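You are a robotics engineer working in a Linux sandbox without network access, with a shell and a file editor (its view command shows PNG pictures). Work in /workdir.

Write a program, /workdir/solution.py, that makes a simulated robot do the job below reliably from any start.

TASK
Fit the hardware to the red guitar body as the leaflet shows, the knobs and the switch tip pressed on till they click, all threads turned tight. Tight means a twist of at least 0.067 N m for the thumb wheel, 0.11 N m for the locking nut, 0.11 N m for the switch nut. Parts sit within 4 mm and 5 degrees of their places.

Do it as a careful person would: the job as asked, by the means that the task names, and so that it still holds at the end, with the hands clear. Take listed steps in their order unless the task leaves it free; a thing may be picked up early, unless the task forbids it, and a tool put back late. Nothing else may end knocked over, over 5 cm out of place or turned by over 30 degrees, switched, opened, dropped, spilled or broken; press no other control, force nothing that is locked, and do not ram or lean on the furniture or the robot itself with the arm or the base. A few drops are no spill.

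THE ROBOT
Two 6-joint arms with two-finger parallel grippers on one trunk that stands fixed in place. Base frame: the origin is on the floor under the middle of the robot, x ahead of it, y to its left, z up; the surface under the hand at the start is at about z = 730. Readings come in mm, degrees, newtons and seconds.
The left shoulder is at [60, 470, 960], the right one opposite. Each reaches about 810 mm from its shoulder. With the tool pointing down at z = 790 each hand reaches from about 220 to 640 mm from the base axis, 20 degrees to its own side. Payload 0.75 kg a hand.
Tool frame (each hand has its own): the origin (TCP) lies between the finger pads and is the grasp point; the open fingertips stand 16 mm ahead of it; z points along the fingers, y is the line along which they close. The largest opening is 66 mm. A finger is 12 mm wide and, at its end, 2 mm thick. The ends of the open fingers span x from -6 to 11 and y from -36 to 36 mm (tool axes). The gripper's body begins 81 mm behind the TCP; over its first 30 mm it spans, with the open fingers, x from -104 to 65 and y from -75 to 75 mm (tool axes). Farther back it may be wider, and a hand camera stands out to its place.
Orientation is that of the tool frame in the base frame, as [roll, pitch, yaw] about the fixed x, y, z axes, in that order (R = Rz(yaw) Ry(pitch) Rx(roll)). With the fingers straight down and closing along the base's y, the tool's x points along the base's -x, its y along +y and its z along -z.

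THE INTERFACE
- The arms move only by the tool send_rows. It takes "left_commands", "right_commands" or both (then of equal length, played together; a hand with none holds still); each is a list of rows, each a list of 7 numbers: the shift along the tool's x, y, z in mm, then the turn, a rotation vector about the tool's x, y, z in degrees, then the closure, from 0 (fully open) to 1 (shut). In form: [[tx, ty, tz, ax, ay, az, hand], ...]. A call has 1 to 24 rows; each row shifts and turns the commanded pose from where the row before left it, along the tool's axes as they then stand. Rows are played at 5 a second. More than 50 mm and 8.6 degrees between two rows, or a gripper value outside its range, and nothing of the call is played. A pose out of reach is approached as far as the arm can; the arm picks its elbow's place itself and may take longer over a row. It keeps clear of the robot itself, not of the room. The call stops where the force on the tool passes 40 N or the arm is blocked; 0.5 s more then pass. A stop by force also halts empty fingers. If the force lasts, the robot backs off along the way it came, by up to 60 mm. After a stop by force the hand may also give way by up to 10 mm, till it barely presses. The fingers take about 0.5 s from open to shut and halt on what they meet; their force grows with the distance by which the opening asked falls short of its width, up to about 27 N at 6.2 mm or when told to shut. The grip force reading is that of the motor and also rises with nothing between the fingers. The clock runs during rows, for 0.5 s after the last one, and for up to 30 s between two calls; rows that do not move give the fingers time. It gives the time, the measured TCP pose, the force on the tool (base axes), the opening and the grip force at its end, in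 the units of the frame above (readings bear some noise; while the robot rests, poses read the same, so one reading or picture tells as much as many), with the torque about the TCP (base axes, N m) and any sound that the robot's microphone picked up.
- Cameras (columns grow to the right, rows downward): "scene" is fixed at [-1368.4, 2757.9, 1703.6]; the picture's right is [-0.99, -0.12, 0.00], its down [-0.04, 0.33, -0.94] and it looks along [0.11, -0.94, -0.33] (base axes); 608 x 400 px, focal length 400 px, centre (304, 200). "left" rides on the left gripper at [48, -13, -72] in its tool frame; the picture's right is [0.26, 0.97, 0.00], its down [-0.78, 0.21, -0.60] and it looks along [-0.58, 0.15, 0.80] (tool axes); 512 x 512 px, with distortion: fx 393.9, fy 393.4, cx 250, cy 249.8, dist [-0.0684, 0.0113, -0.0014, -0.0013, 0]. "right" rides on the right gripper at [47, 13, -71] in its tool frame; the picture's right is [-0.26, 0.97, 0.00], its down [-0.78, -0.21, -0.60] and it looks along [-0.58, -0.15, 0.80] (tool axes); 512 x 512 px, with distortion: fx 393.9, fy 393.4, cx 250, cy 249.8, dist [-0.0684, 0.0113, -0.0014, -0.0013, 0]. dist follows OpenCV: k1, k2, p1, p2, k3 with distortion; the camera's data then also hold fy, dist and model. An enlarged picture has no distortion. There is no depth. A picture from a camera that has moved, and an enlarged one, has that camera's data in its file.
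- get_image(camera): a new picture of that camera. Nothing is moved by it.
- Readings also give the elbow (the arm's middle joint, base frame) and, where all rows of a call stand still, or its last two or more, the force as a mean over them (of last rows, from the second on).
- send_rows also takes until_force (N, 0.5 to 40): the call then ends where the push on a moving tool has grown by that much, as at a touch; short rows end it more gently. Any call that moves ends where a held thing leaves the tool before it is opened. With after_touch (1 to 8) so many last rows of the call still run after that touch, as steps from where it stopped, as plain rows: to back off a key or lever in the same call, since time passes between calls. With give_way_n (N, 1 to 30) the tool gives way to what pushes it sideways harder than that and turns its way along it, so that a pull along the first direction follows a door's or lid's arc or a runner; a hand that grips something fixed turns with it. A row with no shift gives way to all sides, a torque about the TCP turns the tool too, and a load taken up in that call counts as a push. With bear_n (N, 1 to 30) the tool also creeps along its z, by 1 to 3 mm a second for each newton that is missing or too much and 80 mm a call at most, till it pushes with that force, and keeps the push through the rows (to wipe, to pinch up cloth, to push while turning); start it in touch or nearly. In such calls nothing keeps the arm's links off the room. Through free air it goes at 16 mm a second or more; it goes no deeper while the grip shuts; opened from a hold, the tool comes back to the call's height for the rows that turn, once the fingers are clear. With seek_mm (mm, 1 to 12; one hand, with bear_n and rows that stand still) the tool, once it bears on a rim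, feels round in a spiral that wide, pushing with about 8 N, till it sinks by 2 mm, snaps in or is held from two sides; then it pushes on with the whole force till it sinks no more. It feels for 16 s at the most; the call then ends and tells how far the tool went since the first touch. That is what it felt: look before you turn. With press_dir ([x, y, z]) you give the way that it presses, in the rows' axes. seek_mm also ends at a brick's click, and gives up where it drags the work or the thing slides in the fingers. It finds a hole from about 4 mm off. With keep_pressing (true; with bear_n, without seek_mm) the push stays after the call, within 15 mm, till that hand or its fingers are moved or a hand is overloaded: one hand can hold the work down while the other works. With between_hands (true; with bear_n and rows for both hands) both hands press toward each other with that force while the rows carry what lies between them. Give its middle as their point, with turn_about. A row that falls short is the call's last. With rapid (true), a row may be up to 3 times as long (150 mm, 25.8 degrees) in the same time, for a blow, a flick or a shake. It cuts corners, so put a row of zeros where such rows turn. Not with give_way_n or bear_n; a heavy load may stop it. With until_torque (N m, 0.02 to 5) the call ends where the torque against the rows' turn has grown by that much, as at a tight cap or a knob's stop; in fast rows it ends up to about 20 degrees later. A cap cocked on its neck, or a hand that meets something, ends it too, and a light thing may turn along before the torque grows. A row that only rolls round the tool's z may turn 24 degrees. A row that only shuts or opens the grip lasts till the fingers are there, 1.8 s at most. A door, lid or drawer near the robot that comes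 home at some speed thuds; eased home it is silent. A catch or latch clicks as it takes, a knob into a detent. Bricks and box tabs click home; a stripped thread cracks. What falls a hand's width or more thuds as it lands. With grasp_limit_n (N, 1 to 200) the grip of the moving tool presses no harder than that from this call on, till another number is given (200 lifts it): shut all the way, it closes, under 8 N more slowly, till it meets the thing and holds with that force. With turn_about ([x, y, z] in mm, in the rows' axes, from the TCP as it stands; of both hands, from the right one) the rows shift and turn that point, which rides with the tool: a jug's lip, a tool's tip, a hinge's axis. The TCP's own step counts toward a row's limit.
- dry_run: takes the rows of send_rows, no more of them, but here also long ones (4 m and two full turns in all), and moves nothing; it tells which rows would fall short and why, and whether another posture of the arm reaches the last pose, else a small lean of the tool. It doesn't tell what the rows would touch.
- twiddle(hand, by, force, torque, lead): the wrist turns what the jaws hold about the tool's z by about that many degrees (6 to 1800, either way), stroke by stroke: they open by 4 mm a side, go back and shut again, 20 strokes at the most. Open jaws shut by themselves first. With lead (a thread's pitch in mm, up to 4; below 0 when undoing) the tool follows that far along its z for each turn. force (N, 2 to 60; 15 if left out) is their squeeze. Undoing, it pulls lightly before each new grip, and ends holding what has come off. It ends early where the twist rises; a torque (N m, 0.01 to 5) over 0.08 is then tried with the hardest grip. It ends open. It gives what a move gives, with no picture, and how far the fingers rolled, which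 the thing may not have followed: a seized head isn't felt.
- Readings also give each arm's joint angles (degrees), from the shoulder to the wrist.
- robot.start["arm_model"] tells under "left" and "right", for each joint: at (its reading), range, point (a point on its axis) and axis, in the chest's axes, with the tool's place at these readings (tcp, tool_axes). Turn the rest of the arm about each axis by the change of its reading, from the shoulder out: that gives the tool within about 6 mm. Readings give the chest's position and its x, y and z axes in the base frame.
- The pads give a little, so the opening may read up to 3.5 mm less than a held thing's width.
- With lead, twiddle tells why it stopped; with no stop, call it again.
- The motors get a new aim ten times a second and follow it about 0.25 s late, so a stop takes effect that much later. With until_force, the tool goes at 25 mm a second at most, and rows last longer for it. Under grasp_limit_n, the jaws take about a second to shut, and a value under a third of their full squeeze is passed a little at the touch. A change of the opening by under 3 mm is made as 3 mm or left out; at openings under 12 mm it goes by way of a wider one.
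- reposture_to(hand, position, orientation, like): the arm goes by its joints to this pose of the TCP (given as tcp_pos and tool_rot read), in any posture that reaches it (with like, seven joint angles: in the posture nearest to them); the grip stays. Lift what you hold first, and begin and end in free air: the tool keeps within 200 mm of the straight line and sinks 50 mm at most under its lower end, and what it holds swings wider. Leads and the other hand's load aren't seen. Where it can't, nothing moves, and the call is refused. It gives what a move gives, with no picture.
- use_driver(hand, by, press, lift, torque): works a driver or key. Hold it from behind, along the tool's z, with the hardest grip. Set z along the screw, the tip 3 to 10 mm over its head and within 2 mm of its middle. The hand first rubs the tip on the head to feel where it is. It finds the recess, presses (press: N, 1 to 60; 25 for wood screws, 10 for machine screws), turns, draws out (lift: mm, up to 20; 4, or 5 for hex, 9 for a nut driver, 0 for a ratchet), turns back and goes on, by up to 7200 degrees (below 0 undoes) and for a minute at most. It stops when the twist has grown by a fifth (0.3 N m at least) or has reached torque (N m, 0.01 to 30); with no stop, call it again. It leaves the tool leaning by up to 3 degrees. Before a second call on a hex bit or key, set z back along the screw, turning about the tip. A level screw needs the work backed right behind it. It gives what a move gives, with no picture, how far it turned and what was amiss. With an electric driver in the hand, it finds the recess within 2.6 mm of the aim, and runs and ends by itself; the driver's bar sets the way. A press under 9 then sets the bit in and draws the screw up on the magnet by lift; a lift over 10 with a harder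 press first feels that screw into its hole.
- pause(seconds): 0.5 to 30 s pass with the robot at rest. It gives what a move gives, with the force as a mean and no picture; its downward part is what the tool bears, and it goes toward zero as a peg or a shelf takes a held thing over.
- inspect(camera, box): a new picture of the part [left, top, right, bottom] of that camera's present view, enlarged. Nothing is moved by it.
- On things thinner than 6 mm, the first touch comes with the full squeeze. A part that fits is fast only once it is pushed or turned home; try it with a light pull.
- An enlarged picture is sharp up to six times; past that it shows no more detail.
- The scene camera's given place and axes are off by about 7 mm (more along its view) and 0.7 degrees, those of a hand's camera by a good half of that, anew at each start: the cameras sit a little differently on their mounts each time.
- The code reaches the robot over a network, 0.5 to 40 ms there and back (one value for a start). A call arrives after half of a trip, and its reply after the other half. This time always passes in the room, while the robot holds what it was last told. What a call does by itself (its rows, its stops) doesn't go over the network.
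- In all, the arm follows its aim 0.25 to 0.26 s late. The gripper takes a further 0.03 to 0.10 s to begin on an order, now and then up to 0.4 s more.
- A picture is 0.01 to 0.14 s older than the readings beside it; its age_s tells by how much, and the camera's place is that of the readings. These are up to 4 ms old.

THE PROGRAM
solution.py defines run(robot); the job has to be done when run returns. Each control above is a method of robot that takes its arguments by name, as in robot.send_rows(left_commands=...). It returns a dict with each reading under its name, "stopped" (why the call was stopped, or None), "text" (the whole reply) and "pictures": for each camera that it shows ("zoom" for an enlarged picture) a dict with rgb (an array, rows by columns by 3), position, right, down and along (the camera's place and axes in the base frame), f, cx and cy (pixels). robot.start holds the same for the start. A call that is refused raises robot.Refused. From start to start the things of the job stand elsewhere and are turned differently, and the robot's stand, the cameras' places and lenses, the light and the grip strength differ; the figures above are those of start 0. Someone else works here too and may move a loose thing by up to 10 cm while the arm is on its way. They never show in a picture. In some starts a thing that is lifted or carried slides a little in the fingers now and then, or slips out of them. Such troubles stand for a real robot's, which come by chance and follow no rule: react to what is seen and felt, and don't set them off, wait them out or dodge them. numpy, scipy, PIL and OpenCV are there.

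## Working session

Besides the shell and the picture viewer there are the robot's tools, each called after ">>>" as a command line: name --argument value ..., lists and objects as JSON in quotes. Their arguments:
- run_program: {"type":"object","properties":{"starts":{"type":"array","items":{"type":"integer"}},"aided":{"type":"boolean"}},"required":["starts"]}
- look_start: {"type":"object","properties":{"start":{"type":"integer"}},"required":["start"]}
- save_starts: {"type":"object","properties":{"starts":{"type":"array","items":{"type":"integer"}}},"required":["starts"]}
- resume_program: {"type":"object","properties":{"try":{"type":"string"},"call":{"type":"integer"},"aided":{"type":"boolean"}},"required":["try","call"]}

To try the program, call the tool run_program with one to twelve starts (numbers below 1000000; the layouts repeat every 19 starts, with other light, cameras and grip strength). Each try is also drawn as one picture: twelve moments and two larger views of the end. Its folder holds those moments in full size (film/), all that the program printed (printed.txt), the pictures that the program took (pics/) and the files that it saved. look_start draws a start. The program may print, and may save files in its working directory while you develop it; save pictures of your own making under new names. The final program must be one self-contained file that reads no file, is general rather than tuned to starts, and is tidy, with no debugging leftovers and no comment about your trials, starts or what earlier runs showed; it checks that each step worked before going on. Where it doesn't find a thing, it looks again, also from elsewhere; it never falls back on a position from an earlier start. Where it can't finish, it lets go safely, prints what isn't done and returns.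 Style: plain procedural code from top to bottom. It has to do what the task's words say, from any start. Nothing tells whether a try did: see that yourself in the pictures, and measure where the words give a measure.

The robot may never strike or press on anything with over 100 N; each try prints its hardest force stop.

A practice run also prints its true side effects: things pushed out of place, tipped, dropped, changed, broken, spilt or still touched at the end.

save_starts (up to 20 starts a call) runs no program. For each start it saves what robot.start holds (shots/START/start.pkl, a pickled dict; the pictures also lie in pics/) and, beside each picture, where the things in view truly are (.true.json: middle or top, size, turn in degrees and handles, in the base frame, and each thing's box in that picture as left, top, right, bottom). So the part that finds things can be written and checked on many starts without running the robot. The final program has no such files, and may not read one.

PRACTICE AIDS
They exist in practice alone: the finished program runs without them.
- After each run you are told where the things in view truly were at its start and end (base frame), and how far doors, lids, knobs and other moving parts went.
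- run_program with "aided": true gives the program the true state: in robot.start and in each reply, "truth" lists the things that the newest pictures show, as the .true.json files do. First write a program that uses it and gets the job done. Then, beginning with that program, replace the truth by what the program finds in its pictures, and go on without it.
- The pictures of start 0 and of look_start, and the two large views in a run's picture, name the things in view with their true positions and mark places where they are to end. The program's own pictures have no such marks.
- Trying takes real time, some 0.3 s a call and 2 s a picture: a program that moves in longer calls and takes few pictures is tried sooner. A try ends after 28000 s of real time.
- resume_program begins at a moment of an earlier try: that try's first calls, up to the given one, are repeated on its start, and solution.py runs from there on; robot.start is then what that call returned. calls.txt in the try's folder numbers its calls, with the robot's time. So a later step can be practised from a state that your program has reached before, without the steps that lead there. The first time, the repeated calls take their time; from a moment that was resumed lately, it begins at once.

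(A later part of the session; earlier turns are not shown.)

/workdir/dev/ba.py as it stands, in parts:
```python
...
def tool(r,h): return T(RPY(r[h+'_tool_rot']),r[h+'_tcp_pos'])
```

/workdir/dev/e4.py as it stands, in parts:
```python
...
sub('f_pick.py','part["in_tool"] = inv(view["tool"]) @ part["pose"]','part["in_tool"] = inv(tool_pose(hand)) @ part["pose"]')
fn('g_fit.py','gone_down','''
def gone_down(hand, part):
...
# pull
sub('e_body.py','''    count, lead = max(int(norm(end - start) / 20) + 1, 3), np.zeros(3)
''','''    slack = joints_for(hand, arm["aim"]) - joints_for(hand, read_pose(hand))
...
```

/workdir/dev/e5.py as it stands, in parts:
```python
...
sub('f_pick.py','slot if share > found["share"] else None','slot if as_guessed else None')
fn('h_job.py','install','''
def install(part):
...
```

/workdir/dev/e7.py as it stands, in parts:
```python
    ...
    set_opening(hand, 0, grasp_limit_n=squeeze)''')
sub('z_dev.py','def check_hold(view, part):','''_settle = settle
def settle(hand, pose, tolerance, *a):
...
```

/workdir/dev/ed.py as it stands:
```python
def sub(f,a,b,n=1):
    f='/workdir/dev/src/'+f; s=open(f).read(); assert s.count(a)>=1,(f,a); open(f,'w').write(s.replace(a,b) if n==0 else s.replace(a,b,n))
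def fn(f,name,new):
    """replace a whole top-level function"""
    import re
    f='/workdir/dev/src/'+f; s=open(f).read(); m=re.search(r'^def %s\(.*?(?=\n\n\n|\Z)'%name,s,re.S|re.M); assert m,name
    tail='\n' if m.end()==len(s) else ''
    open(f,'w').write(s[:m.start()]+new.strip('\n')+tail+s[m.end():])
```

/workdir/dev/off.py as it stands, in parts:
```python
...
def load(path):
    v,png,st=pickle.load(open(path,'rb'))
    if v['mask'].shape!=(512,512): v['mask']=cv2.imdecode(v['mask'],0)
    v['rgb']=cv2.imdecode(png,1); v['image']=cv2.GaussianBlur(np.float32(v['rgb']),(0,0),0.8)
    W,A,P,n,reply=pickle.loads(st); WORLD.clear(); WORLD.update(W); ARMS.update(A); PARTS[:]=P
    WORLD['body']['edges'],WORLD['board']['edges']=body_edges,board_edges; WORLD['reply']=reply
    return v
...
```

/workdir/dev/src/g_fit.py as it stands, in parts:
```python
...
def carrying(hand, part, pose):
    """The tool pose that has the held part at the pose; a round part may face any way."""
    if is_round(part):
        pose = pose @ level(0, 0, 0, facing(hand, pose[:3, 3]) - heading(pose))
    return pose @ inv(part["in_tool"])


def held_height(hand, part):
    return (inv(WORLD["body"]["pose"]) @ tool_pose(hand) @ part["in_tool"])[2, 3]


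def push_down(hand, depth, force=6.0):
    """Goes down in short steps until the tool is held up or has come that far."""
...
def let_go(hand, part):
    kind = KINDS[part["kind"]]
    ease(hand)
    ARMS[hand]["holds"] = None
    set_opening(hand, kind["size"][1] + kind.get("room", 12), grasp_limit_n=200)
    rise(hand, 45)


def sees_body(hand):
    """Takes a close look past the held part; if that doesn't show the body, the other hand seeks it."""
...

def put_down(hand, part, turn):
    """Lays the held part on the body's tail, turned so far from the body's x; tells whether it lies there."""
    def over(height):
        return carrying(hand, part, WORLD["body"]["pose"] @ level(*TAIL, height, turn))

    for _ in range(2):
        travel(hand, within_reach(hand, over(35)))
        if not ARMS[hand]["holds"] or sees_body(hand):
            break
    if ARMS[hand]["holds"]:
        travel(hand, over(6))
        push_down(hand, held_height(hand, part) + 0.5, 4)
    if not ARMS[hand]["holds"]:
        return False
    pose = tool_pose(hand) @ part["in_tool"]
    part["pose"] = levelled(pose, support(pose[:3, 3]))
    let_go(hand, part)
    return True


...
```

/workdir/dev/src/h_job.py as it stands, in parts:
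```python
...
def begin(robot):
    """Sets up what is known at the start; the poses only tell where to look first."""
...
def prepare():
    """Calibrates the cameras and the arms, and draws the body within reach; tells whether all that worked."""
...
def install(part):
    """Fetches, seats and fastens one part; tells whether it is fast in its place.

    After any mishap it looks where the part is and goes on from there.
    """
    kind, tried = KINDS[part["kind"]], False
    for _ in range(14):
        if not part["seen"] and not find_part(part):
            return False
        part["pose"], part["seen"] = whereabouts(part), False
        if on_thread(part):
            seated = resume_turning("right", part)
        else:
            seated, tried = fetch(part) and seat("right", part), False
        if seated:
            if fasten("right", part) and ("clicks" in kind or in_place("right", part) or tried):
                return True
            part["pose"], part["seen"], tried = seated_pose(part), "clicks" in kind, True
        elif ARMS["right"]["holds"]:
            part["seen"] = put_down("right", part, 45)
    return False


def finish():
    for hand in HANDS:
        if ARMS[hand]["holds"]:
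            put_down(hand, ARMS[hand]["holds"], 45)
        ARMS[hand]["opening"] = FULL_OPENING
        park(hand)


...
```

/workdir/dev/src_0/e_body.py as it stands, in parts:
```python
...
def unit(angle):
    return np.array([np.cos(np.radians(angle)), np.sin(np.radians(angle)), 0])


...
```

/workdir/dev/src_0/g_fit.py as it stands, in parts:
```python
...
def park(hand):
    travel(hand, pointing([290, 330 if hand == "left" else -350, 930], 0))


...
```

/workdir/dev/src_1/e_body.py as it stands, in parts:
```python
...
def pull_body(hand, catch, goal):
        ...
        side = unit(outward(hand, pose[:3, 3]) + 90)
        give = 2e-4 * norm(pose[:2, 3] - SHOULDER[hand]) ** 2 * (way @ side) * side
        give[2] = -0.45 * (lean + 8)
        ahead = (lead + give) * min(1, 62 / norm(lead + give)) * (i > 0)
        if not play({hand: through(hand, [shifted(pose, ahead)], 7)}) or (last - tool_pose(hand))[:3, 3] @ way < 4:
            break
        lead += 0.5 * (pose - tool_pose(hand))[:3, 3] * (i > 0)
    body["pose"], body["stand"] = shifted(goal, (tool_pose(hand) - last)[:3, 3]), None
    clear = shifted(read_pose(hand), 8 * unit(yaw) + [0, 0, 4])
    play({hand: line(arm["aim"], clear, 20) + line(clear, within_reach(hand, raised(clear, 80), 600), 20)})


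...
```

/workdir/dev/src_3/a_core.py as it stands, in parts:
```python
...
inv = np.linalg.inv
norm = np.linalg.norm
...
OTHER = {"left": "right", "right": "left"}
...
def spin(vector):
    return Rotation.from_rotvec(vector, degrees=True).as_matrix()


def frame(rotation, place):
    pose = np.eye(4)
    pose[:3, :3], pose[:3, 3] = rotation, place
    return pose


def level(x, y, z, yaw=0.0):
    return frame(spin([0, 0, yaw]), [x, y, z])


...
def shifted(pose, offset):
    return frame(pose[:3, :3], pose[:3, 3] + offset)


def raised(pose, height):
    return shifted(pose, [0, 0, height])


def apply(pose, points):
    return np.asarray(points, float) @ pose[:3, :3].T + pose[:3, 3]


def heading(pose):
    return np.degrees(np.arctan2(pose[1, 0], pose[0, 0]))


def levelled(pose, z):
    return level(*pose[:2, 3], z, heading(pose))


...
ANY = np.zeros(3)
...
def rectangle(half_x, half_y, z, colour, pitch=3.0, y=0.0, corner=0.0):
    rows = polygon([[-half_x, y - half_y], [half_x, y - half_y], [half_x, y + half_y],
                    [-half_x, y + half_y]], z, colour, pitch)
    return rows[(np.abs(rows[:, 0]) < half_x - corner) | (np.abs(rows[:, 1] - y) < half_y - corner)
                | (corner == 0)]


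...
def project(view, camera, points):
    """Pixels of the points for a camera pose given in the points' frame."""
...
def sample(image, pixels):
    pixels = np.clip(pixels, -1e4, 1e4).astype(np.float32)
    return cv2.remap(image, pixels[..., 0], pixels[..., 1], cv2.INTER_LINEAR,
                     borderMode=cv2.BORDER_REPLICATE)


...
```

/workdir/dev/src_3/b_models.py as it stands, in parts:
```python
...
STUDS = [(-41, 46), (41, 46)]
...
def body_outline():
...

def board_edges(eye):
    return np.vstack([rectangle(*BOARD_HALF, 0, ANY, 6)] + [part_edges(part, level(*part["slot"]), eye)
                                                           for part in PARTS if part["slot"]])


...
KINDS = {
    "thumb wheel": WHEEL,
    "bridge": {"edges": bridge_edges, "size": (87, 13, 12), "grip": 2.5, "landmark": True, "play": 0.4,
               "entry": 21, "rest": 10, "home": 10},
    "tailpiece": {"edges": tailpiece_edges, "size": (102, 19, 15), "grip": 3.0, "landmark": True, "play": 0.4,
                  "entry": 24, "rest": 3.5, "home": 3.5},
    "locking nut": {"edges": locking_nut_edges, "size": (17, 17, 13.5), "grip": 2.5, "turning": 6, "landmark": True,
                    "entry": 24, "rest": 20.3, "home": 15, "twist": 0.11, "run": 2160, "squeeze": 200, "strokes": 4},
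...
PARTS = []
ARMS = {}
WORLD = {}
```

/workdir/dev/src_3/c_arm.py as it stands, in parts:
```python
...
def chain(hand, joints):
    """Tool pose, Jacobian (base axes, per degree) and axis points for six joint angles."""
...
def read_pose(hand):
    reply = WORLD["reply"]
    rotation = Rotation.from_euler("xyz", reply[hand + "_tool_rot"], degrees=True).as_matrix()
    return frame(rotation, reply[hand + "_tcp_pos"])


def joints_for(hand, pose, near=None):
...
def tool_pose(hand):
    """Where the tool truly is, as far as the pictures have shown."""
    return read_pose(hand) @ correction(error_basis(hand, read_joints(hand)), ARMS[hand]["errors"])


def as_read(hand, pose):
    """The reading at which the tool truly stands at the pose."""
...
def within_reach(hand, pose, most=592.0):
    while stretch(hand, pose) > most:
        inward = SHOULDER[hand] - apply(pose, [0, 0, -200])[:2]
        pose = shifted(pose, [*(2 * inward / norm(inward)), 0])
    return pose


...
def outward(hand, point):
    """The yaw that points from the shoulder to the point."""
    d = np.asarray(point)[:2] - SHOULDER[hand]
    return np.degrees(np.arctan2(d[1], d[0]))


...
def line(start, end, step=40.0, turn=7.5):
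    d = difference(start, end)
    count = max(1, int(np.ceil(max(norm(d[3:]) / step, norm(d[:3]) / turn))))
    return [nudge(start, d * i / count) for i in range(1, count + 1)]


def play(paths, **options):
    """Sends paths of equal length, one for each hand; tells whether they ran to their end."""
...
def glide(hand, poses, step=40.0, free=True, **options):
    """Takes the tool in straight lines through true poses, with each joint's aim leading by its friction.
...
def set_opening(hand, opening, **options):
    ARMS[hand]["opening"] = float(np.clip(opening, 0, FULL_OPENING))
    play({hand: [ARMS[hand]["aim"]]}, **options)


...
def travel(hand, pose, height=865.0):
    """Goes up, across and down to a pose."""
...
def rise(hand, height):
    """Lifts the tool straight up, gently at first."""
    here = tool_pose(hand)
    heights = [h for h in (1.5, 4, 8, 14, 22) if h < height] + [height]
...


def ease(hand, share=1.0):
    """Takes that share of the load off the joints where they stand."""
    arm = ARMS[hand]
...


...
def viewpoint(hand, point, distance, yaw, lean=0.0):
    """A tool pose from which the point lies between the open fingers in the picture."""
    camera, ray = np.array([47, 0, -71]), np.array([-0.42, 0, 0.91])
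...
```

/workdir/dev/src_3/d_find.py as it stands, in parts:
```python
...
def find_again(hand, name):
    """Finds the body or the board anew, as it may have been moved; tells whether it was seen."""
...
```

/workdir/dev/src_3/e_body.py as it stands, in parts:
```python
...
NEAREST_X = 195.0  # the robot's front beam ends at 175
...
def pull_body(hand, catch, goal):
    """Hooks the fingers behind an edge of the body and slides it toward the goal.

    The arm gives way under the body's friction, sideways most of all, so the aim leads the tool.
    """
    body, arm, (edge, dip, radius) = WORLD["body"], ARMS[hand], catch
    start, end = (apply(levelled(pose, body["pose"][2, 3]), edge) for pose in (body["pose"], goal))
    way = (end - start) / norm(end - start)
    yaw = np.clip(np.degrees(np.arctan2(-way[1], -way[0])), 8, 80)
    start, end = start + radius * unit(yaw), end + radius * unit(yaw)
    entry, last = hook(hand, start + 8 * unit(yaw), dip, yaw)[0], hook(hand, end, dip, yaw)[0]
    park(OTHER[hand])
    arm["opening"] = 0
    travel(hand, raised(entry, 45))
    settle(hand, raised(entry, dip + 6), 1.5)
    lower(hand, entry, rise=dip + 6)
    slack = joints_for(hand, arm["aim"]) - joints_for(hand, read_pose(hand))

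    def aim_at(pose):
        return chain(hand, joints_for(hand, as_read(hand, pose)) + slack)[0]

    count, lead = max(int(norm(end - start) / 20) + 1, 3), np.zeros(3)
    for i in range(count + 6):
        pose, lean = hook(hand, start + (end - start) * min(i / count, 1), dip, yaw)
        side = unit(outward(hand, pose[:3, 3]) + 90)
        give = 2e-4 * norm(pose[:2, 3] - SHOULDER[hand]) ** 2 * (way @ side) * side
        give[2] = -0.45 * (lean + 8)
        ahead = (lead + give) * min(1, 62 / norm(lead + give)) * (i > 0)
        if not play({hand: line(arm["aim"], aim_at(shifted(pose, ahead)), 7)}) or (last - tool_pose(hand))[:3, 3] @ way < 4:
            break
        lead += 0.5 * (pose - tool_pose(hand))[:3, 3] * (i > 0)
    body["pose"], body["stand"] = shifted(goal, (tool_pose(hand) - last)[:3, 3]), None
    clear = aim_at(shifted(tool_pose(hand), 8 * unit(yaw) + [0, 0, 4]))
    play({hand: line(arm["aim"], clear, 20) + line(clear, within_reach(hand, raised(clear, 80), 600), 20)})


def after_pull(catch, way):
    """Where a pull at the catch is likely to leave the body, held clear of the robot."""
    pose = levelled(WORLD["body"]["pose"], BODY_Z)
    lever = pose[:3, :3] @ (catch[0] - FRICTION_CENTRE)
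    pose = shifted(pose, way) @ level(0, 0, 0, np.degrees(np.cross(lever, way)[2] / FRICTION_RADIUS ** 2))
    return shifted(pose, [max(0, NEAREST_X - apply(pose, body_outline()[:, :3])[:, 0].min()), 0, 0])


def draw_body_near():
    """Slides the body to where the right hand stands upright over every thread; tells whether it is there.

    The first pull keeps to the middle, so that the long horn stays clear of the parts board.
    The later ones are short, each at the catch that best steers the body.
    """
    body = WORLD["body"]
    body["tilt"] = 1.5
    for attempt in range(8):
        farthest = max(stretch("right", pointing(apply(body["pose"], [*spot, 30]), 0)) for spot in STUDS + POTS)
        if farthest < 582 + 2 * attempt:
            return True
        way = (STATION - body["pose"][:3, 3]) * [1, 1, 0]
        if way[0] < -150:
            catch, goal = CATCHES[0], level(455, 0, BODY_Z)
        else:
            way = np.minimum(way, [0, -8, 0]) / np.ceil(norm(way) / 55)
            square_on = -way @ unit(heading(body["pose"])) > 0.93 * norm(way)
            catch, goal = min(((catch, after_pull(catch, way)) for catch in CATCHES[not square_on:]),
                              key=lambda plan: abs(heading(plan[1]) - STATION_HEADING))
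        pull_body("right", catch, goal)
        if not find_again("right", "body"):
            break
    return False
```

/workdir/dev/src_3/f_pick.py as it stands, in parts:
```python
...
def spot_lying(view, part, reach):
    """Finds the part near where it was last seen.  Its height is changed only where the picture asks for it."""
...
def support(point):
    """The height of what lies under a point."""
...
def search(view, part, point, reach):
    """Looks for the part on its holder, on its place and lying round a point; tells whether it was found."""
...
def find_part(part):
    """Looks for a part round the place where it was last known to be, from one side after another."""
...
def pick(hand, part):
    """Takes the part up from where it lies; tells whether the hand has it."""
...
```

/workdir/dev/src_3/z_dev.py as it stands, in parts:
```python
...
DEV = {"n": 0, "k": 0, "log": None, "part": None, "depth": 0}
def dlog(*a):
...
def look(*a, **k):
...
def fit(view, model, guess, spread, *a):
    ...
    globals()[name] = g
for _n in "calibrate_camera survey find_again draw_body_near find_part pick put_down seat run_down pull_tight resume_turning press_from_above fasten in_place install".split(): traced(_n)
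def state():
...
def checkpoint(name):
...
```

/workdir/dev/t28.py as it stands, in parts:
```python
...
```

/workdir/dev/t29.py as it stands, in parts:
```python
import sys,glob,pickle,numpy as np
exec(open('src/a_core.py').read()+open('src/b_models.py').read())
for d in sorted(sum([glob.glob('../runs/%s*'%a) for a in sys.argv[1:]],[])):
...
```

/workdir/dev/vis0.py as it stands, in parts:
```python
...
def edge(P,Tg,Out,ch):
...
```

```bash
cd /workdir/dev; cat > e1.py <<'EOF'
from ed import *
sub('e_body.py','''    slack = joints_for(hand, arm["aim"]) - joints_for(hand, read_pose(hand))

    def aim_at(pose):
        return chain(hand, joints_for(hand, as_read(hand, pose)) + slack)[0]

''','')
sub('e_body.py','''        if not play({hand: line(arm["aim"], aim_at(shifted(pose, ahead)), 7)}) or (last - tool_pose(hand))[:3, 3] @ way < 4:
''','''        done = play({hand: line(arm["aim"], as_read(hand, shifted(pose, ahead)), 7)})
        if not done or (last - tool_pose(hand))[:3, 3] @ way < 4:
''')
sub('e_body.py','''clear = aim_at(shifted(tool_pose(hand), 8 * unit(yaw) + [0, 0, 4]))''','''clear = shifted(read_pose(hand), 8 * unit(yaw) + [0, 0, 4])''')
sub('e_body.py','''    The arm gives way under the body's friction, sideways most of all, so the aim leads the tool.
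''','''    The arm gives way under the body's friction, sideways most of all, so the aim leads the tool.
    Its sag is not made up for: it keeps the fingertips down behind the edge.
''')
sub('e_body.py','''    yaw = np.clip(np.degrees(np.arctan2(-way[1], -way[0])), 8, 80)
''','''    yaw = np.clip(np.degrees(np.arctan2(-way[1], -way[0])), 8, 80) if way[0] < 0.7 else 180
''')
sub('e_body.py','''def after_pull(''','''def room_left(pose):
    """How much nearer to the robot the body may come from this pose."""
    return apply(pose, body_outline()[:, :3])[:, 0].min() - NEAREST_X


def after_pull(''')
sub('e_body.py','''[max(0, NEAREST_X - apply(pose, body_outline()[:, :3])[:, 0].min()), 0, 0]''','''[max(0, -room_left(pose)), 0, 0]''')
sub('e_body.py','''    for attempt in range(8):''','''    for attempt in range(12):''')
sub('e_body.py','''if farthest < 582 + 2 * attempt:''','''if farthest < min(582 + 2 * attempt, 594):''')
open('src/e_body.py','a').write('''

def keep_body_clear():
    """Pushes the body back by the bridge cavity's far wall if it has crept up to the robot."""
    for _ in range(3):
        pose = WORLD["body"]["pose"]
        if room_left(pose) > -12:
            return
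        pull_body("right", ((43, -35, 0), 9.5, 0), shifted(pose, [4 - room_left(pose), 0, 0]))
        find_again("right", "body")
''')
sub('h_job.py','''                    break
        else:''','''                    break
                if part["spot"] == STUDS[0]:
                    keep_body_clear()
        else:''')
sub('z_dev.py','draw_body_near find_part','draw_body_near keep_body_clear find_part')
EOF
python3 e1.py; cat o21.py off.py | head -70; grep "^  T" ../runs/053_start14/dev.txt | tail -6; rm -f ../pics/m1.png
```

```text
from off import *
import sys
# zoom on a named thing: run:n,n:name
ims=[]
for a in sys.argv[1:]:
    run,ns,name=a.split(':')
    for n in ns.split(','):
        v=load('../runs/%s/v%04d.pkl'%(run,int(n)))
        T=[t for t in v['truth'] if name in t['name']]
        if not T: continue
        t=max(T,key=lambda t:t.get('tilt') or 0); p=np.array(t['centre'])
        c=project(v,v['camera'],p); h=int(min((max(t['size'])*0.5+16)*394/norm(p-v['camera'][:3,3]),255)); c=np.clip(c,h,512-h).astype(int)
        im=cv2.resize(v['rgb'][c[1]-h:c[1]+h,c[0]-h:c[0]+h,::-1],(384,384),interpolation=cv2.INTER_CUBIC); cv2.putText(im,'%s %s t%s'%(run[4:],n,t.get('tilt')),(4,14),0,.5,(255,0,255),1); ims.append(im)
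grid(ims,min(4,len(ims)))
# offline helpers: load the sources and a saved view
import glob,pickle,cv2,numpy as np
src="".join(open(f).read() for f in sorted(glob.glob('/workdir/dev/src/[a-y]_*.py')))
dlog=print; exec(src)
np.set_printoptions(precision=2,suppress=True,linewidth=200)
def load(path):
    v,png,st=pickle.load(open(path,'rb'))
    if v['mask'].shape!=(512,512): v['mask']=cv2.imdecode(v['mask'],0)
    v['rgb']=cv2.imdecode(png,1); v['image']=cv2.GaussianBlur(np.float32(v['rgb']),(0,0),0.8)
    W,A,P,n,reply=pickle.loads(st); WORLD.clear(); WORLD.update(W); ARMS.update(A); PARTS[:]=P
    WORLD['body']['edges'],WORLD['board']['edges']=body_edges,board_edges; WORLD['reply']=reply
    return v
def draw(view,model,pose,scale=1,box=None):
    C=inv(pose)@view['camera']; E=model(C[:3,3]); E=E[in_sight(view,C,E[:,:3])]
    im=np.ascontiguousarray(view['rgb'][:,:,::-1]); x0=y0=0
    if box is not None: x0,y0,x1,y1=box; im=im[y0:y1,x0:x1]
    im=cv2.resize(im,None,fx=scale,fy=scale,interpolation=cv2.INTER_CUBIC)
    if len(E):
        u,n=edge_normals(view,C,E); d,ok=nearest_edges(view,E,u,n,2); ok&=np.abs(d)<1.2
        for q,k in zip((u-[x0,y0]+.5)*scale-.5,ok): cv2.circle(im,(int(q[0]*16),int(q[1]*16)),16,(0,220,0) if k else (255,0,255),-1,cv2.LINE_AA,4)
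    return im
def calls(run):
    out=[]; fh=open('/workdir/runs/%s/calls.pkl'%run,'rb')
    while True:
        try: out.append(pickle.load(fh))
        except EOFError: return out
def plot(x,y,title='',c=None,lines=False,size=(400,300)):
    im=np.full((size[1],size[0],3),255,np.uint8); x,y=np.asarray(x,float),np.asarray(y,float)
    lo=np.array([x.min(),y.min()]); sp=np.array([np.ptp(x),np.ptp(y)])+1e-9
    f=lambda a,b:(int(35+(a-lo[0])/sp[0]*(size[0]-45)),int(size[1]-20-(b-lo[1])/sp[1]*(size[1]-40)))
    for k in (0,1):
        st=10**np.floor(np.log10(sp[k]/3)); st*=1 if sp[k]/st<8 else 2 if sp[k]/st<16 else 5
        for t in np.arange(np.ceil(lo[k]/st),(lo[k]+sp[k])/st)*st:
            p=f(t,lo[1]) if k==0 else f(lo[0],t); q=f(t,lo[1]+sp[1]) if k==0 else f(lo[0]+sp[0],t)
            cv2.line(im,p,q,(220,)*3); cv2.putText(im,'%g'%round(t,4),(p[0]-8,p[1]+14) if k==0 else (1,p[1]+4),0,.35,(0,0,0))
    c=np.arange(len(x)) if c is None else np.asarray(c,float); col=cv2.applyColorMap(np.uint8(255*(c-c.min())/(np.ptp(c)+1e-9))[:,None],cv2.COLORMAP_JET)[:,0]
    for i in range(len(x)):
        cv2.circle(im,f(x[i],y[i]),2,tuple(map(int,col[i])),-1)
        if lines and i: cv2.line(im,f(x[i-1],y[i-1]),f(x[i],y[i]),(150,)*3)
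    cv2.putText(im,title,(40,13),0,.45,(0,0,0)); return im
def grid(ims,cols,out='/workdir/pics/m1.png'):
    ims=list(ims)
    while len(ims)%cols: ims.append(np.zeros_like(ims[0]))
    cv2.imwrite(out,np.vstack([np.hstack(ims[i:i+cols]) for i in range(0,len(ims),cols)]))
  T292 [640.0, 263.0, 736.0] y93.0 t90 |
  T294 [640.0, 263.0, 736.0] y93.0 t90 |
  T296 [640.0, 263.0, 736.0] y93.0 t90 |
  T298 [640.0, 263.0, 736.0] y93.0 t90 |
  T300 [640.0, 263.0, 736.0] y93.0 t90 |
  T302 [640.0, 263.0, 736.0] y93.0 t90 |
```

```bash
cd /workdir/dev; python3 o21.py 053_start14:288,292,294,296,298,300,302,282:bridge 2>&1 | tail -2; ls ../runs/053_start14/v02[6-9]*; grep -v "^    f" ../runs/053_start14/dev.txt | grep -B6 -A3 "^!291" | cut -c1-200
```

```text
                         ~~~~^^^^^^^^^^^
FileNotFoundError: [Errno 2] No such file or directory: '../runs/053_start14/v0282.pkl'
../runs/053_start14/v0278.pkl
../runs/053_start14/v0281.pkl
../runs/053_start14/v0283.pkl
../runs/053_start14/v0285.pkl
../runs/053_start14/v0288.pkl
../runs/053_start14/v0292.pkl
../runs/053_start14/v0294.pkl
../runs/053_start14/v0296.pkl
../runs/053_start14/v0298.pkl
#286 492s   l [643.4, 253.4, 748.4] F[2.2, -1.7, 2.9] Mz0.05 o34.9/0.0  
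#287 495s   l [642.6, 254.8, 747.1] F[-3.2, 1.4, 3.1] Mz0.0 o34.9/0.1  
      settle 0.9 True 2 [-0.09 -0.02  0.15  0.56  0.05  0.59] [645. 238. 748.] 570
  T288 [642.0, 250.0, 736.0] y-88.0 t0 |
#289 495s   l [642.5, 255.0, 747.3] F[-10.8, 5.2, 2.2] Mz0.0 o34.9/0.1  
#290 496s  {'grasp_limit_n': 200} l [642.6, 254.7, 747.4] F[1.1, -0.8, 1.6] Mz0.02 o11.8/32.9  
!291 499s   l [642.6, 254.7, 782.6] F[-2.5, 1.9, 0.8] Mz0.02 o0.0/26.4 stopped in row 8 (left hand): the held thing left the tool; the commanded pose is now the measured one 
  T292 [640.0, 263.0, 736.0] y93.0 t90 |
       in tool [ 4.82  0.   18.98] [-18.68   0.13 -54.17]
= pick left bridge -> False calls 281-292 t=499 cpu 0.3
```

```bash
cd /workdir/dev; python3 o21.py 053_start14:288,292,294,296,298,300,302,283:bridge 2>&1 | tail -2
```

```text
(no output)
```

View /workdir/pics/m1.png

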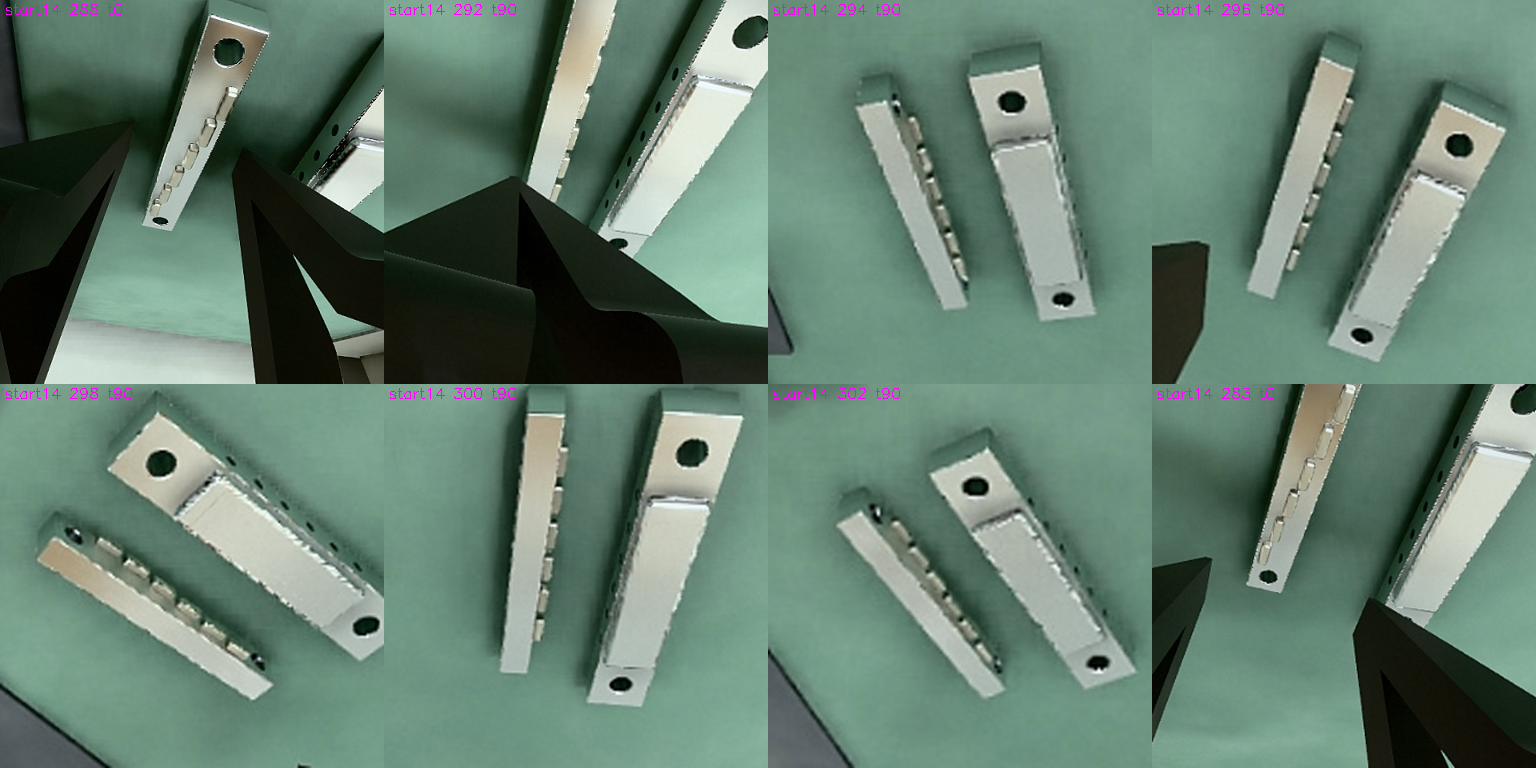

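```bash
cd /workdir/dev; cat > e1.py <<'EOF'
from ed import *
sub('b_models.py','''def board_edges(eye):''','''def side_face_edges(half_length, half_width, height):
    """The model of a long part that lies on its side; its ends count most."""
    rows = rectangle(half_length, half_width, height, ANY, 1.5)
    rows = rows[(np.abs(rows[:, 0]) > 31) | (np.arange(len(rows)) % 5 == 0)]
    return lambda eye: rows


def board_edges(eye):''')
sub('b_models.py','''    "locking nut": {"edges"''','''    "tipped bridge": {"edges": side_face_edges(43.3, 4.5, 13), "size": (87, 12, 13), "grip": 5.5, "rest": 0, "home": 0},
    "tipped tailpiece": {"edges": side_face_edges(51, 5.5, 19), "size": (102, 15, 19), "grip": 8.5, "rest": 0, "home": 0},
    "locking nut": {"edges"''')
fn('g_fit.py','put_down','''
def lower_on_tail(hand, part, attitude):
    """Brings the held part down on the body's tail in that attitude; tells whether the hand still has it."""
    def over(height):
        return carrying(hand, part, WORLD["body"]["pose"] @ level(*TAIL, height) @ attitude)

    for _ in range(2):
        travel(hand, within_reach(hand, over(35)))
        if not ARMS[hand]["holds"] or sees_body(hand):
            break
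    if ARMS[hand]["holds"]:
        travel(hand, over(6))
        push_down(hand, held_height(hand, part) - attitude[2, 3] + 0.5, 4)
    if not ARMS[hand]["holds"]:
        return False
    pose = tool_pose(hand) @ part["in_tool"]
    part["pose"] = levelled(pose, support(pose[:3, 3]))
    return True


def put_down(hand, part, turn):
    """Lays the held part on the body's tail, turned so far from the body's x; tells whether it lies there."""
    if not lower_on_tail(hand, part, level(0, 0, 0, turn)):
        return False
    let_go(hand, part)
    return True


def top_side(hand, tipped):
    """To which side (1: left, -1: right) the top of a tipped part faces: there its middle stands out beyond its ends."""
    _, width, height = KINDS[tipped["kind"]]["size"]
    travel(hand, viewpoint(hand, tipped["pose"][:3, 3], 170, heading(tipped["pose"])))
    view, contrast = look(hand), {}
    spot_lying(view, tipped, 14)
    for side in (-1, 1):
        strip = apply(tipped["pose"], [(x, side * width / 2, height / 2) for x in range(-42, 43, 2)])
        colours = sample(view["image"], project(view, view["camera"], strip[None]))[0]
        contrast[side] = norm(colours[7:-7].mean(0) - np.r_[colours[:4], colours[-4:]].mean(0))
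    return max(contrast, key=contrast.get)


def roll_over(hand, tipped, side):
    """Stands the held part on an edge, tilted past its balance, and draws the fingers away so that it falls upright."""
    width, body = KINDS[tipped["kind"]]["size"][1], WORLD["body"]["pose"]
    yaw = outward(hand, apply(body, [*TAIL, 0]))
    tilt = frame(spin([45 * side, 0, 0]), np.zeros(3)) @ level(0, side * width / 2, 0)
    if lower_on_tail(hand, tipped, level(0, 0, 0, yaw - heading(body) - 90 * side) @ tilt):
        ease(hand)
        ARMS[hand]["holds"] = None
        set_opening(hand, width + 6)
        glide(hand, [shifted(tool_pose(hand), [0, 0, 3] - 28 * unit(yaw))], 7, free=False)
        rise(hand, 45)


def set_upright(part):
    """Looks for a long part on its side and rolls it back; tells whether it was then found upright.

    One that lies far out is first brought to the body's tail as it is.
    """
    tipped = {**part, "kind": "tipped " + part["kind"]}
    for _ in range(6):
        if tipped["kind"] not in KINDS or not find_part(tipped):
            break
        hand = "left" if tipped["pose"][1, 3] > -100 else "right"
        park(OTHER[hand])
        if plan_grasp(hand, tipped)[1] > 15:
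            if pick(hand, tipped):
                put_down(hand, tipped, -60 if hand == "left" else 45)
            continue
        side = top_side(hand, tipped)
        if pick(hand, tipped):
            roll_over(hand, tipped, side)
        part["pose"] = tipped["pose"]
        if find_part(part):
            return True
    return False
''')
sub('h_job.py','''if not part["seen"] and not find_part(part):''','''if not (part["seen"] or find_part(part) or set_upright(part)):''')
sub('z_dev.py','put_down seat','put_down top_side roll_over set_upright seat')
EOF
python3 e1.py
cat > x30.py <<'EOF'
def lay_at(hand, part, pose):
    travel(hand, within_reach(hand, raised(carrying(hand, part, pose), 30)))
    travel(hand, within_reach(hand, raised(carrying(hand, part, pose), 5), 600))
    push_down(hand, 5.5, 4); let_go(hand, part)
def pick_leaning(part, lean):
    global plan_grasp
    old = plan_grasp
    plan_grasp = lambda h, p: (heading(p["pose"]), lean, 0, KINDS[p["kind"]]["size"][1] + 22)
    r = pick("left", part); plan_grasp = old
    return r
def run(robot):
    global TAIL
    begin(robot)
    if not prepare(): return
    h = int(abs(robot.start["left_tcp_pos"][0]) * 10)
    for k, part in enumerate(PARTS[2:4]):
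        DEV["part"] = part; checkpoint("i%d" % (k + 2)); side = 1 - 2 * ((h + k) % 2); kind = KINDS[part["kind"]]
        if not find_part(part): return
        home = part["pose"]; lean = plan_grasp("left", part)[1]; dlog("XX home", home[:3, 3], lean, side)
        park("right")
        if not (pick("left", part) and put_down("left", part, -60) and find_part(part)): dlog("XX fail1"); return
        g = kind["grip"]; kind["grip"] = 4.5 if k == 0 else 5.5
        ok = pick("left", part); kind["grip"] = g
        if not ok: dlog("XX fail2"); return
        old = TAIL; TAIL = (-10, 150); body = WORLD["body"]["pose"]; yaw = outward("left", apply(body, [*TAIL, 0])); w = kind["size"][1]
        lower_on_tail("left", part, level(0, 0, 0, yaw - heading(body) - 90 * side) @ frame(spin([66 * side, 0, 0]), np.zeros(3)) @ level(0, side * w / 2, 0))
        TAIL = old; ease("left"); ARMS["left"]["holds"] = None; set_opening("left", w + 6)
        glide("left", [shifted(tool_pose("left"), [0, 0, 3] - 28 * unit(yaw))], 7, free=False); rise("left", 45)
        tipped = {**part, "kind": "tipped " + part["kind"]}
        if not find_part(tipped): dlog("XX fail3"); return
        if not pick_leaning(tipped, lean): dlog("XX fail4"); return
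        lay_at("left", tipped, home)
        part["pose"], part["seen"] = home, False
        r = find_part(part); dlog("XX found upright?", r)
        r = set_upright(part); dlog("XX upright", r)
        if not r: return
        if k == 0:
            park("right")
            if pick_leaning(part, lean): lay_at("left", part, home)
    WORLD["body"]["pose"]; global NEAREST_X
    NEAREST_X += 12; dlog("XX near", room_left(WORLD["body"]["pose"])); find_again("right", "body")
    if pick("right", PARTS[3]): put_down("right", PARTS[3], 45)
    keep_body_clear(); dlog("XX near", room_left(WORLD["body"]["pose"]), heading(WORLD["body"]["pose"]))
    finish()
EOF
./build.sh x30.py
cat > t30.py <<'EOF'
from off import *
for n in (294,296,298,300,302):
    v=load('../runs/053_start14/v%04d.pkl'%n)
    for p in PARTS: p['turned']=0
    part=PARTS[2]; t={**part,'kind':'tipped bridge'}
    r=search(v,t,np.array([640,245,730.]),150); print(n,r,t['pose'][:3,3],heading(t['pose']),end=' ')
    out=[]
    for side in (-1,1):
        strip = apply(t["pose"], [(x, side * 6, 6.5) for x in range(-42, 43, 2)])
        colours = sample(v["image"], project(v, v["camera"], strip[None]))[0]
        out.append(norm(colours[7:-7].mean(0) - np.r_[colours[:4], colours[-4:]].mean(0)))
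    print(out, fit(v,KINDS['tipped bridge']['edges'],t['pose'],[.3,1,3,3,3,1])['share'], search(v,{**PARTS[3],'kind':'tipped tailpiece'},np.array([640,245,730.]),150))
EOF
python3 t30.py
```

```text
294 True [642.6  249.48 729.7 ] 8.268969360130795 [np.float32(43.70755), np.float32(42.01099)] 1.0 False
296 True [643.61 249.18 729.77] 8.371697425257 [np.float32(35.770634), np.float32(51.22598)] 1.0 False
298 True [642.67 249.31 729.69] 8.063609746481122 [np.float32(35.506927), np.float32(48.479958)] 1.0 True
300 True [642.43 248.91 729.47] 8.304828663688781 [np.float32(46.449276), np.float32(40.43581)] 1.0 False
302 True [643.27 249.97 729.94] 8.402155238855167 [np.float32(38.162247), np.float32(36.376274)] 1.0 True
```

```bash
cd /workdir/dev; cat > t30.py <<'EOF'
from off import *
for n in (294,296,298,300,302):
    v=load('../runs/053_start14/v%04d.pkl'%n)
    for p in PARTS: p['turned']=0
    part=PARTS[2]; t={**part,'kind':'tipped bridge'}
    r=search(v,t,np.array([640,245,730.]),150); print(n,apply(inv(t['pose']),v['camera'][:3,3]))
    for z in (6.5,13):
      out=[]
      for y in (-10,-8,-7,-6,-5,0,5,6,7,8,10):
        strip = apply(t["pose"], [(x, y, z) for x in range(-28, 29, 2)])
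        out.append(sample(v["image"], project(v, v["camera"], strip[None]))[0].mean())
      print('  ',z,np.round(out))
EOF
python3 t30.py
```

```text
294 [-187.99   79.33  218.15]
   6.5 [103. 107. 144. 171. 174. 173. 115. 113.  94.  74.  76.]
   13 [113. 107. 103. 100. 116. 173. 115. 110. 118. 115.  74.]
296 [-169.46   -1.97  218.2 ]
   6.5 [ 93.  64.  53.  46.  69. 175. 116. 117. 114.  91.  91.]
   13 [ 95.  68.  56.  48.  65. 175. 113. 122. 109.  88.  92.]
298 [-121.55  121.12  219.89]
   6.5 [109. 166. 186. 187. 187. 187. 122. 112.  98.  75.  64.]
   13 [118. 113. 110. 108. 123. 188. 140. 126. 129. 127. 101.]
300 [-146.45  -10.6   196.95]
   6.5 [ 85.  53.  43.  36.  44. 182. 142. 122. 118.  92.  93.]
   13 [ 85.  54.  44.  37.  56. 182. 124. 127. 103.  88.  94.]
302 [-201.44  135.76  259.88]
   6.5 [107. 151. 175. 182. 182. 170. 114. 108.  93.  74.  64.]
   13 [113. 109. 107. 109. 128. 182. 127. 117. 118. 116.  94.]
```

```bash
cd /workdir/dev; cat > e1.py <<'EOF'
from ed import *
fn('g_fit.py','top_side','''
def top_side(hand, tipped):
    """To which side (1: left, -1: right) the top of a tipped part faces: there metal stands out beyond its side face."""
    _, width, height = KINDS[tipped["kind"]]["size"]
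    travel(hand, viewpoint(hand, tipped["pose"][:3, 3], 170, heading(tipped["pose"])))
    view = look(hand)
    spot_lying(view, tipped, 14)
    strips = [[(x, y, 0.75 * height) for x in range(-28, 29, 2)] for y in (width / 2, 0, -width / 2)]
    left, face, right = sample(view["image"], project(view, view["camera"], apply(tipped["pose"], strips))).mean(1)
    return 1 if norm(left - face) < norm(right - face) else -1
''')
EOF
python3 e1.py; ./build.sh x30.py
```

```text
(no output)
```

>>> run_program --starts '[45,53,27]' --aided true

```text
start 45: the program ran to its end; ended at 258 s after 142 calls; force stops 0; side effects: none; picture: runs/055_start45/film.png
truly, at the start (base frame, mm): open-coil pickup middle [415.0, 256.0, 742.0], turned -75.0 degrees; pickup ring middle [642.0, -364.0, 749.0], turned -81.0 degrees; covered pickup middle [390.0, 346.0, 742.0], turned -59.0 degrees; pickup ring middle [658.0, -462.0, 749.0], turned -81.0 degrees; guitar bridge middle [522.0, 258.0, 736.0], turned -66.0 degrees; tailpiece middle [715.0, 299.0, 737.0], turned -101.0 degrees; switch washer middle [550.0, -359.0, 748.0], turned -81.0 degrees; thumb wheel middle [488.0, -355.0, 749.0], turned -81.0 degrees; locking nut middle [507.0, -465.0, 746.0], turned -81.0 degrees; thumb wheel middle [497.0, -410.0, 749.0], turned -81.0 degrees; locking nut middle [516.0, -520.0, 746.0], turned -81.0 degrees; volume knob middle [429.0, -365.0, 747.0], turned -81.0 degrees; volume knob middle [447.0, -475.0, 747.0], turned -81.0 degrees; tone knob middle [438.0, -420.0, 747.0], turned -81.0 degrees; tone knob middle [456.0, -530.0, 747.0], turned -81.0 degrees; switch nut middle [561.0, -428.0, 751.0], turned -81.0 degrees
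truly, at the end (base frame, mm): open-coil pickup middle [415.0, 256.0, 742.0], turned -75.0 degrees; covered pickup middle [390.0, 346.0, 742.0], turned -59.0 degrees; guitar bridge middle [339.0, 69.0, 784.0], turned -140.0 degrees; tailpiece middle [715.0, 299.0, 737.0], turned -101.0 degrees; thumb wheel middle [488.0, -355.0, 749.0], turned -81.0 degrees; guitar body middle [367.0, -82.0, 769.0], turned -79.0 degrees; valve middle [453.0, 475.0, 779.0], turned -90.0 degrees; valve holder middle [453.0, 475.0, 739.0], turned -90.0 degrees

start 53: the program ran to its end; ended at 500 s after 289 calls; force stops 0; side effects: none; picture: runs/055_start53/film.png
truly, at the start (base frame, mm): open-coil pickup middle [396.0, 250.0, 742.0], turned -71.0 degrees; pickup ring middle [683.0, -352.0, 749.0], turned -82.0 degrees; covered pickup middle [474.0, 344.0, 742.0], turned -86.0 degrees; pickup ring middle [696.0, -451.0, 749.0], turned -82.0 degrees; tailpiece middle [634.0, 345.0, 737.0], turned -57.0 degrees; switch washer middle [591.0, -345.0, 748.0], turned -82.0 degrees; thumb wheel middle [529.0, -339.0, 749.0], turned -82.0 degrees; locking nut middle [545.0, -450.0, 746.0], turned -82.0 degrees; thumb wheel middle [537.0, -395.0, 749.0], turned -82.0 degrees; locking nut middle [553.0, -506.0, 746.0], turned -82.0 degrees; volume knob middle [470.0, -348.0, 747.0], turned -82.0 degrees; volume knob middle [485.0, -459.0, 747.0], turned -82.0 degrees; tone knob middle [478.0, -403.0, 747.0], turned -82.0 degrees; tone knob middle [493.0, -514.0, 747.0], turned -82.0 degrees; switch nut middle [600.0, -414.0, 751.0], turned -82.0 degrees; switch tip middle [609.0, -479.0, 749.0], turned -82.0 degrees
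truly, at the end (base frame, mm): open-coil pickup middle [396.0, 250.0, 742.0], turned -71.0 degrees; covered pickup middle [474.0, 344.0, 742.0], turned -86.0 degrees; guitar bridge middle [568.0, 244.0, 736.0], turned 93.0 degrees; tailpiece middle [364.0, 78.0, 786.0], turned -138.0 degrees; guitar body middle [373.0, -82.0, 770.0], turned -78.0 degrees; valve middle [453.0, 475.0, 779.0], turned -90.0 degrees; valve holder middle [453.0, 475.0, 739.0], turned -90.0 degrees; scrap tray middle [583.0, 460.0, 746.0], turned -90.0 degrees; burnt valve middle [486.0, 644.0, 833.0], turned -90.0 degrees; valve damper middle [486.0, 673.0, 873.0], turned -90.0 degrees; valve cage middle [486.0, 690.0, 855.0], turned -90.0 degrees; valve middle [486.0, 702.0, 833.0], turned -90.0 degrees; valve amp middle [512.0, 690.0, 814.0], turned -90.0 degrees

start 27: the program ran to its end; ended at 208 s after 111 calls; force stops 0; side effects: none; picture: runs/055_start27/film.png
truly, at the start (base frame, mm): open-coil pickup middle [498.0, 273.0, 742.0], turned -93.0 degrees; pickup ring middle [663.0, -393.0, 749.0], turned -99.0 degrees; covered pickup middle [377.0, 324.0, 742.0], turned -81.0 degrees; pickup ring middle [648.0, -492.0, 749.0], turned -99.0 degrees; guitar bridge middle [619.0, 256.0, 736.0], turned -88.0 degrees; tailpiece middle [597.0, 335.0, 737.0], turned -84.0 degrees; switch washer middle [577.0, -359.0, 748.0], turned -99.0 degrees; thumb wheel middle [520.0, -336.0, 749.0], turned -99.0 degrees; locking nut middle [503.0, -447.0, 746.0], turned -99.0 degrees; thumb wheel middle [512.0, -391.0, 749.0], turned -99.0 degrees; locking nut middle [494.0, -502.0, 746.0], turned -99.0 degrees; volume knob middle [461.0, -327.0, 747.0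], turned -99.0 degrees; volume knob middle [444.0, -437.0, 747.0], turned -99.0 degrees; tone knob middle [452.0, -382.0, 747.0], turned -99.0 degrees; tone knob middle [435.0, -493.0, 747.0], turned -99.0 degrees; switch nut middle [567.0, -428.0, 751.0], turned -99.0 degrees
truly, at the end (base frame, mm): open-coil pickup middle [498.0, 273.0, 742.0], turned -93.0 degrees; pickup ring middle [663.0, -393.0, 749.0], turned -99.0 degrees; covered pickup middle [377.0, 324.0, 742.0], turned -81.0 degrees; pickup ring middle [648.0, -492.0, 749.0], turned -99.0 degrees; guitar bridge middle [666.0, 214.0, 736.0], turned -80.0 degrees; tailpiece middle [597.0, 335.0, 737.0], turned -84.0 degrees; switch washer middle [577.0, -359.0, 748.0], turned -99.0 degrees; thumb wheel middle [520.0, -336.0, 749.0], turned -99.0 degrees; locking nut middle [503.0, -447.0, 746.0], turned -99.0 degrees; thumb wheel middle [512.0, -391.0, 749.0], turned -99.0 degrees; locking nut middle [494.0, -502.0, 746.0], turned -99.0 degrees; volume knob middle [461.0, -327.0, 747.0], turned -99.0 degrees; volume knob middle [444.0, -437.0, 747.0], turned -99.0 degrees; tone knob middle [452.0, -382.0, 747.0], turned -99.0 degrees; tone knob middle [435.0, -493.0, 747.0], turned -99.0 degrees; switch nut middle [567.0, -428.0, 751.0], turned -99.0 degrees
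```

```bash
cd /workdir/dev; for s in 45 53 27; do echo == $s; sed -n '/^= survey body body near/,$p' ../runs/055_start$s/dev.txt | grep "^XX\|^= \|^!" | cut -c1-110; done; python3 t28.py 055;  grep "^  T" ../runs/055_start45/dev.txt | tail -3; grep "^  T" ../runs/055_start53/dev.txt | cut -c1-60 | awk '{k=$2$3$4$5$6; if(k!=p) print; p=k}'
```

```text
== 45
= survey body body near -> True calls 93-104 t=196 cpu 3.1
= find_part bridge -> True calls 104-110 t=210 cpu 0.7
XX home [525.64 252.62 730.54] 0 -1
= pick left bridge -> True calls 110-120 t=223 cpu 0.3
= put_down left bridge -> True calls 120-129 t=236 cpu 0.1
= find_part bridge -> True calls 129-132 t=245 cpu 0.4
!141 258s   l [345.7, 71.3, 830.9] F[2.5, -3.6, 0.2] Mz0.02 o0.0/15.6 stopped in row 8 (left hand): the held t
= pick left bridge -> False calls 132-142 t=258 cpu 0.3
XX fail2
== 53
= survey body body near -> True calls 90-101 t=192 cpu 2.9
= find_part bridge -> True calls 101-103 t=197 cpu 0.2
XX home [569.   238.84 729.61] 0 -1
= pick left bridge -> True calls 103-113 t=209 cpu 0.3
= put_down left bridge -> True calls 113-122 t=222 cpu 0.1
= find_part bridge -> True calls 122-125 t=230 cpu 0.4
= pick left bridge -> True calls 125-137 t=247 cpu 0.3
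!140 254s   l [333.4, 114.4, 821.0] F[-1.5, 2.5, 2.0] Mz0.0 o11.8/32.7  {'left hand out of reach, approached a
= find_part tipped bridge -> True calls 154-159 t=280 cpu 0.8
= pick left tipped bridge -> True calls 159-171 t=297 cpu 0.4
= find_part bridge -> True calls 178-181 t=319 cpu 0.3
XX found upright? True
= find_part tipped bridge -> True calls 181-191 t=338 cpu 1.1
= top_side left tipped bridge -> 1 calls 191-193 t=341 cpu 0.1
= pick left tipped bridge -> True calls 193-204 t=354 cpu 0.4
= roll_over left tipped bridge -> None calls 204-216 t=373 cpu 0.4
= find_part bridge -> True calls 216-220 t=385 cpu 0.5
= set_upright bridge -> True calls 181-220 t=385 cpu 2.4
XX upright True
= pick left bridge -> True calls 221-231 t=401 cpu 0.3
= find_part tailpiece -> True calls 238-240 t=418 cpu 0.2
XX home [634.45 338.59 729.53] 8 1
= pick left tailpiece -> True calls 240-250 t=431 cpu 0.3
= put_down left tailpiece -> True calls 250-259 t=445 cpu 0.2
= find_part tailpiece -> True calls 259-262 t=453 cpu 0.4
= pick left tailpiece -> True calls 262-272 t=466 cpu 0.3
!273 468s   l [345.1, 77.1, 868.6] F[-3.0, 4.2, -0.2] Mz0.0 o0.0/18.4 stopped in row 5 (left hand): the held t
= find_part tipped tailpiece -> True calls 277-286 t=494 cpu 1.5
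= pick left tipped tailpiece -> False calls 286-289 t=500 cpu 0.1
XX fail4
== 27
= survey body body near -> True calls 92-103 t=192 cpu 3.2
= find_part bridge -> True calls 103-105 t=198 cpu 0.2
XX home [614.53 259.63 729.53] 8 -1
= pick left bridge -> False calls 105-111 t=208 cpu 0.2
XX fail1
055_start27 0 526,-27,789(-4,1) 523,-29,788(6,4) 508,-32,788(27,2) 489,-37,788(31,4) 469,-40,787(21,-3)
055_start45 0 524,-32,787(-10,3) 523,-33,787(6,3) 508,-35,787(26,2) 486,-38,789(22,2) 472,-38,789(26,4)
055_start53 0 530,-25,795(12,-2) 522,-28,790(-7,1) 516,-27,790(5,3) 500,-30,790(26,3) 480,-33,789(29,1)
  T136 [342.0, 70.0, 784.0] y-139.0 t1 |
  T138 [342.0, 70.0, 784.0] y-139.0 t1 |
  T142 [339.0, 69.0, 784.0] y-140.0 t1 |
  T103 [569.0, 244.0, 736.0] y-86.0 t0 |
  T113 [567.0, 243.0, 767.0] y-87.0 t1 |
  T115 [349.0, 71.0, 825.0] y-138.0 t2 |
  T125 [346.0, 69.0, 784.0] y-138.0 t1 |
  T137 [347.0, 70.0, 818.0] y-138.0 t1 |
  T139 [323.0, 100.0, 825.0] y-59.0 t66 |
  T157 [336.0, 91.0, 784.0] y-56.0 t1 |
  T171 [336.0, 92.0, 817.0] y-53.0 t1 |
  T181 [567.0, 245.0, 736.0] y-86.0 t0 |
  T204 [566.0, 246.0, 767.0] y-86.0 t0 |
  T207 [343.0, 77.0, 827.0] y124.0 t45 |
  T220 [352.0, 66.0, 784.0] y127.0 t1 |
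  T231 [351.0, 67.0, 817.0] y127.0 t1 |
  T240 [634.0, 345.0, 737.0] y-57.0 t0 |
  T250 [631.0, 345.0, 767.0] y-57.0 t1 |
  T252 [348.0, 74.0, 828.0] y-139.0 t2 |
  T262 [347.0, 70.0, 786.0] y-138.0 t1 |
  T272 [348.0, 70.0, 818.0] y-138.0 t1 |
  T280 [364.0, 78.0, 786.0] y-138.0 t1 |
```

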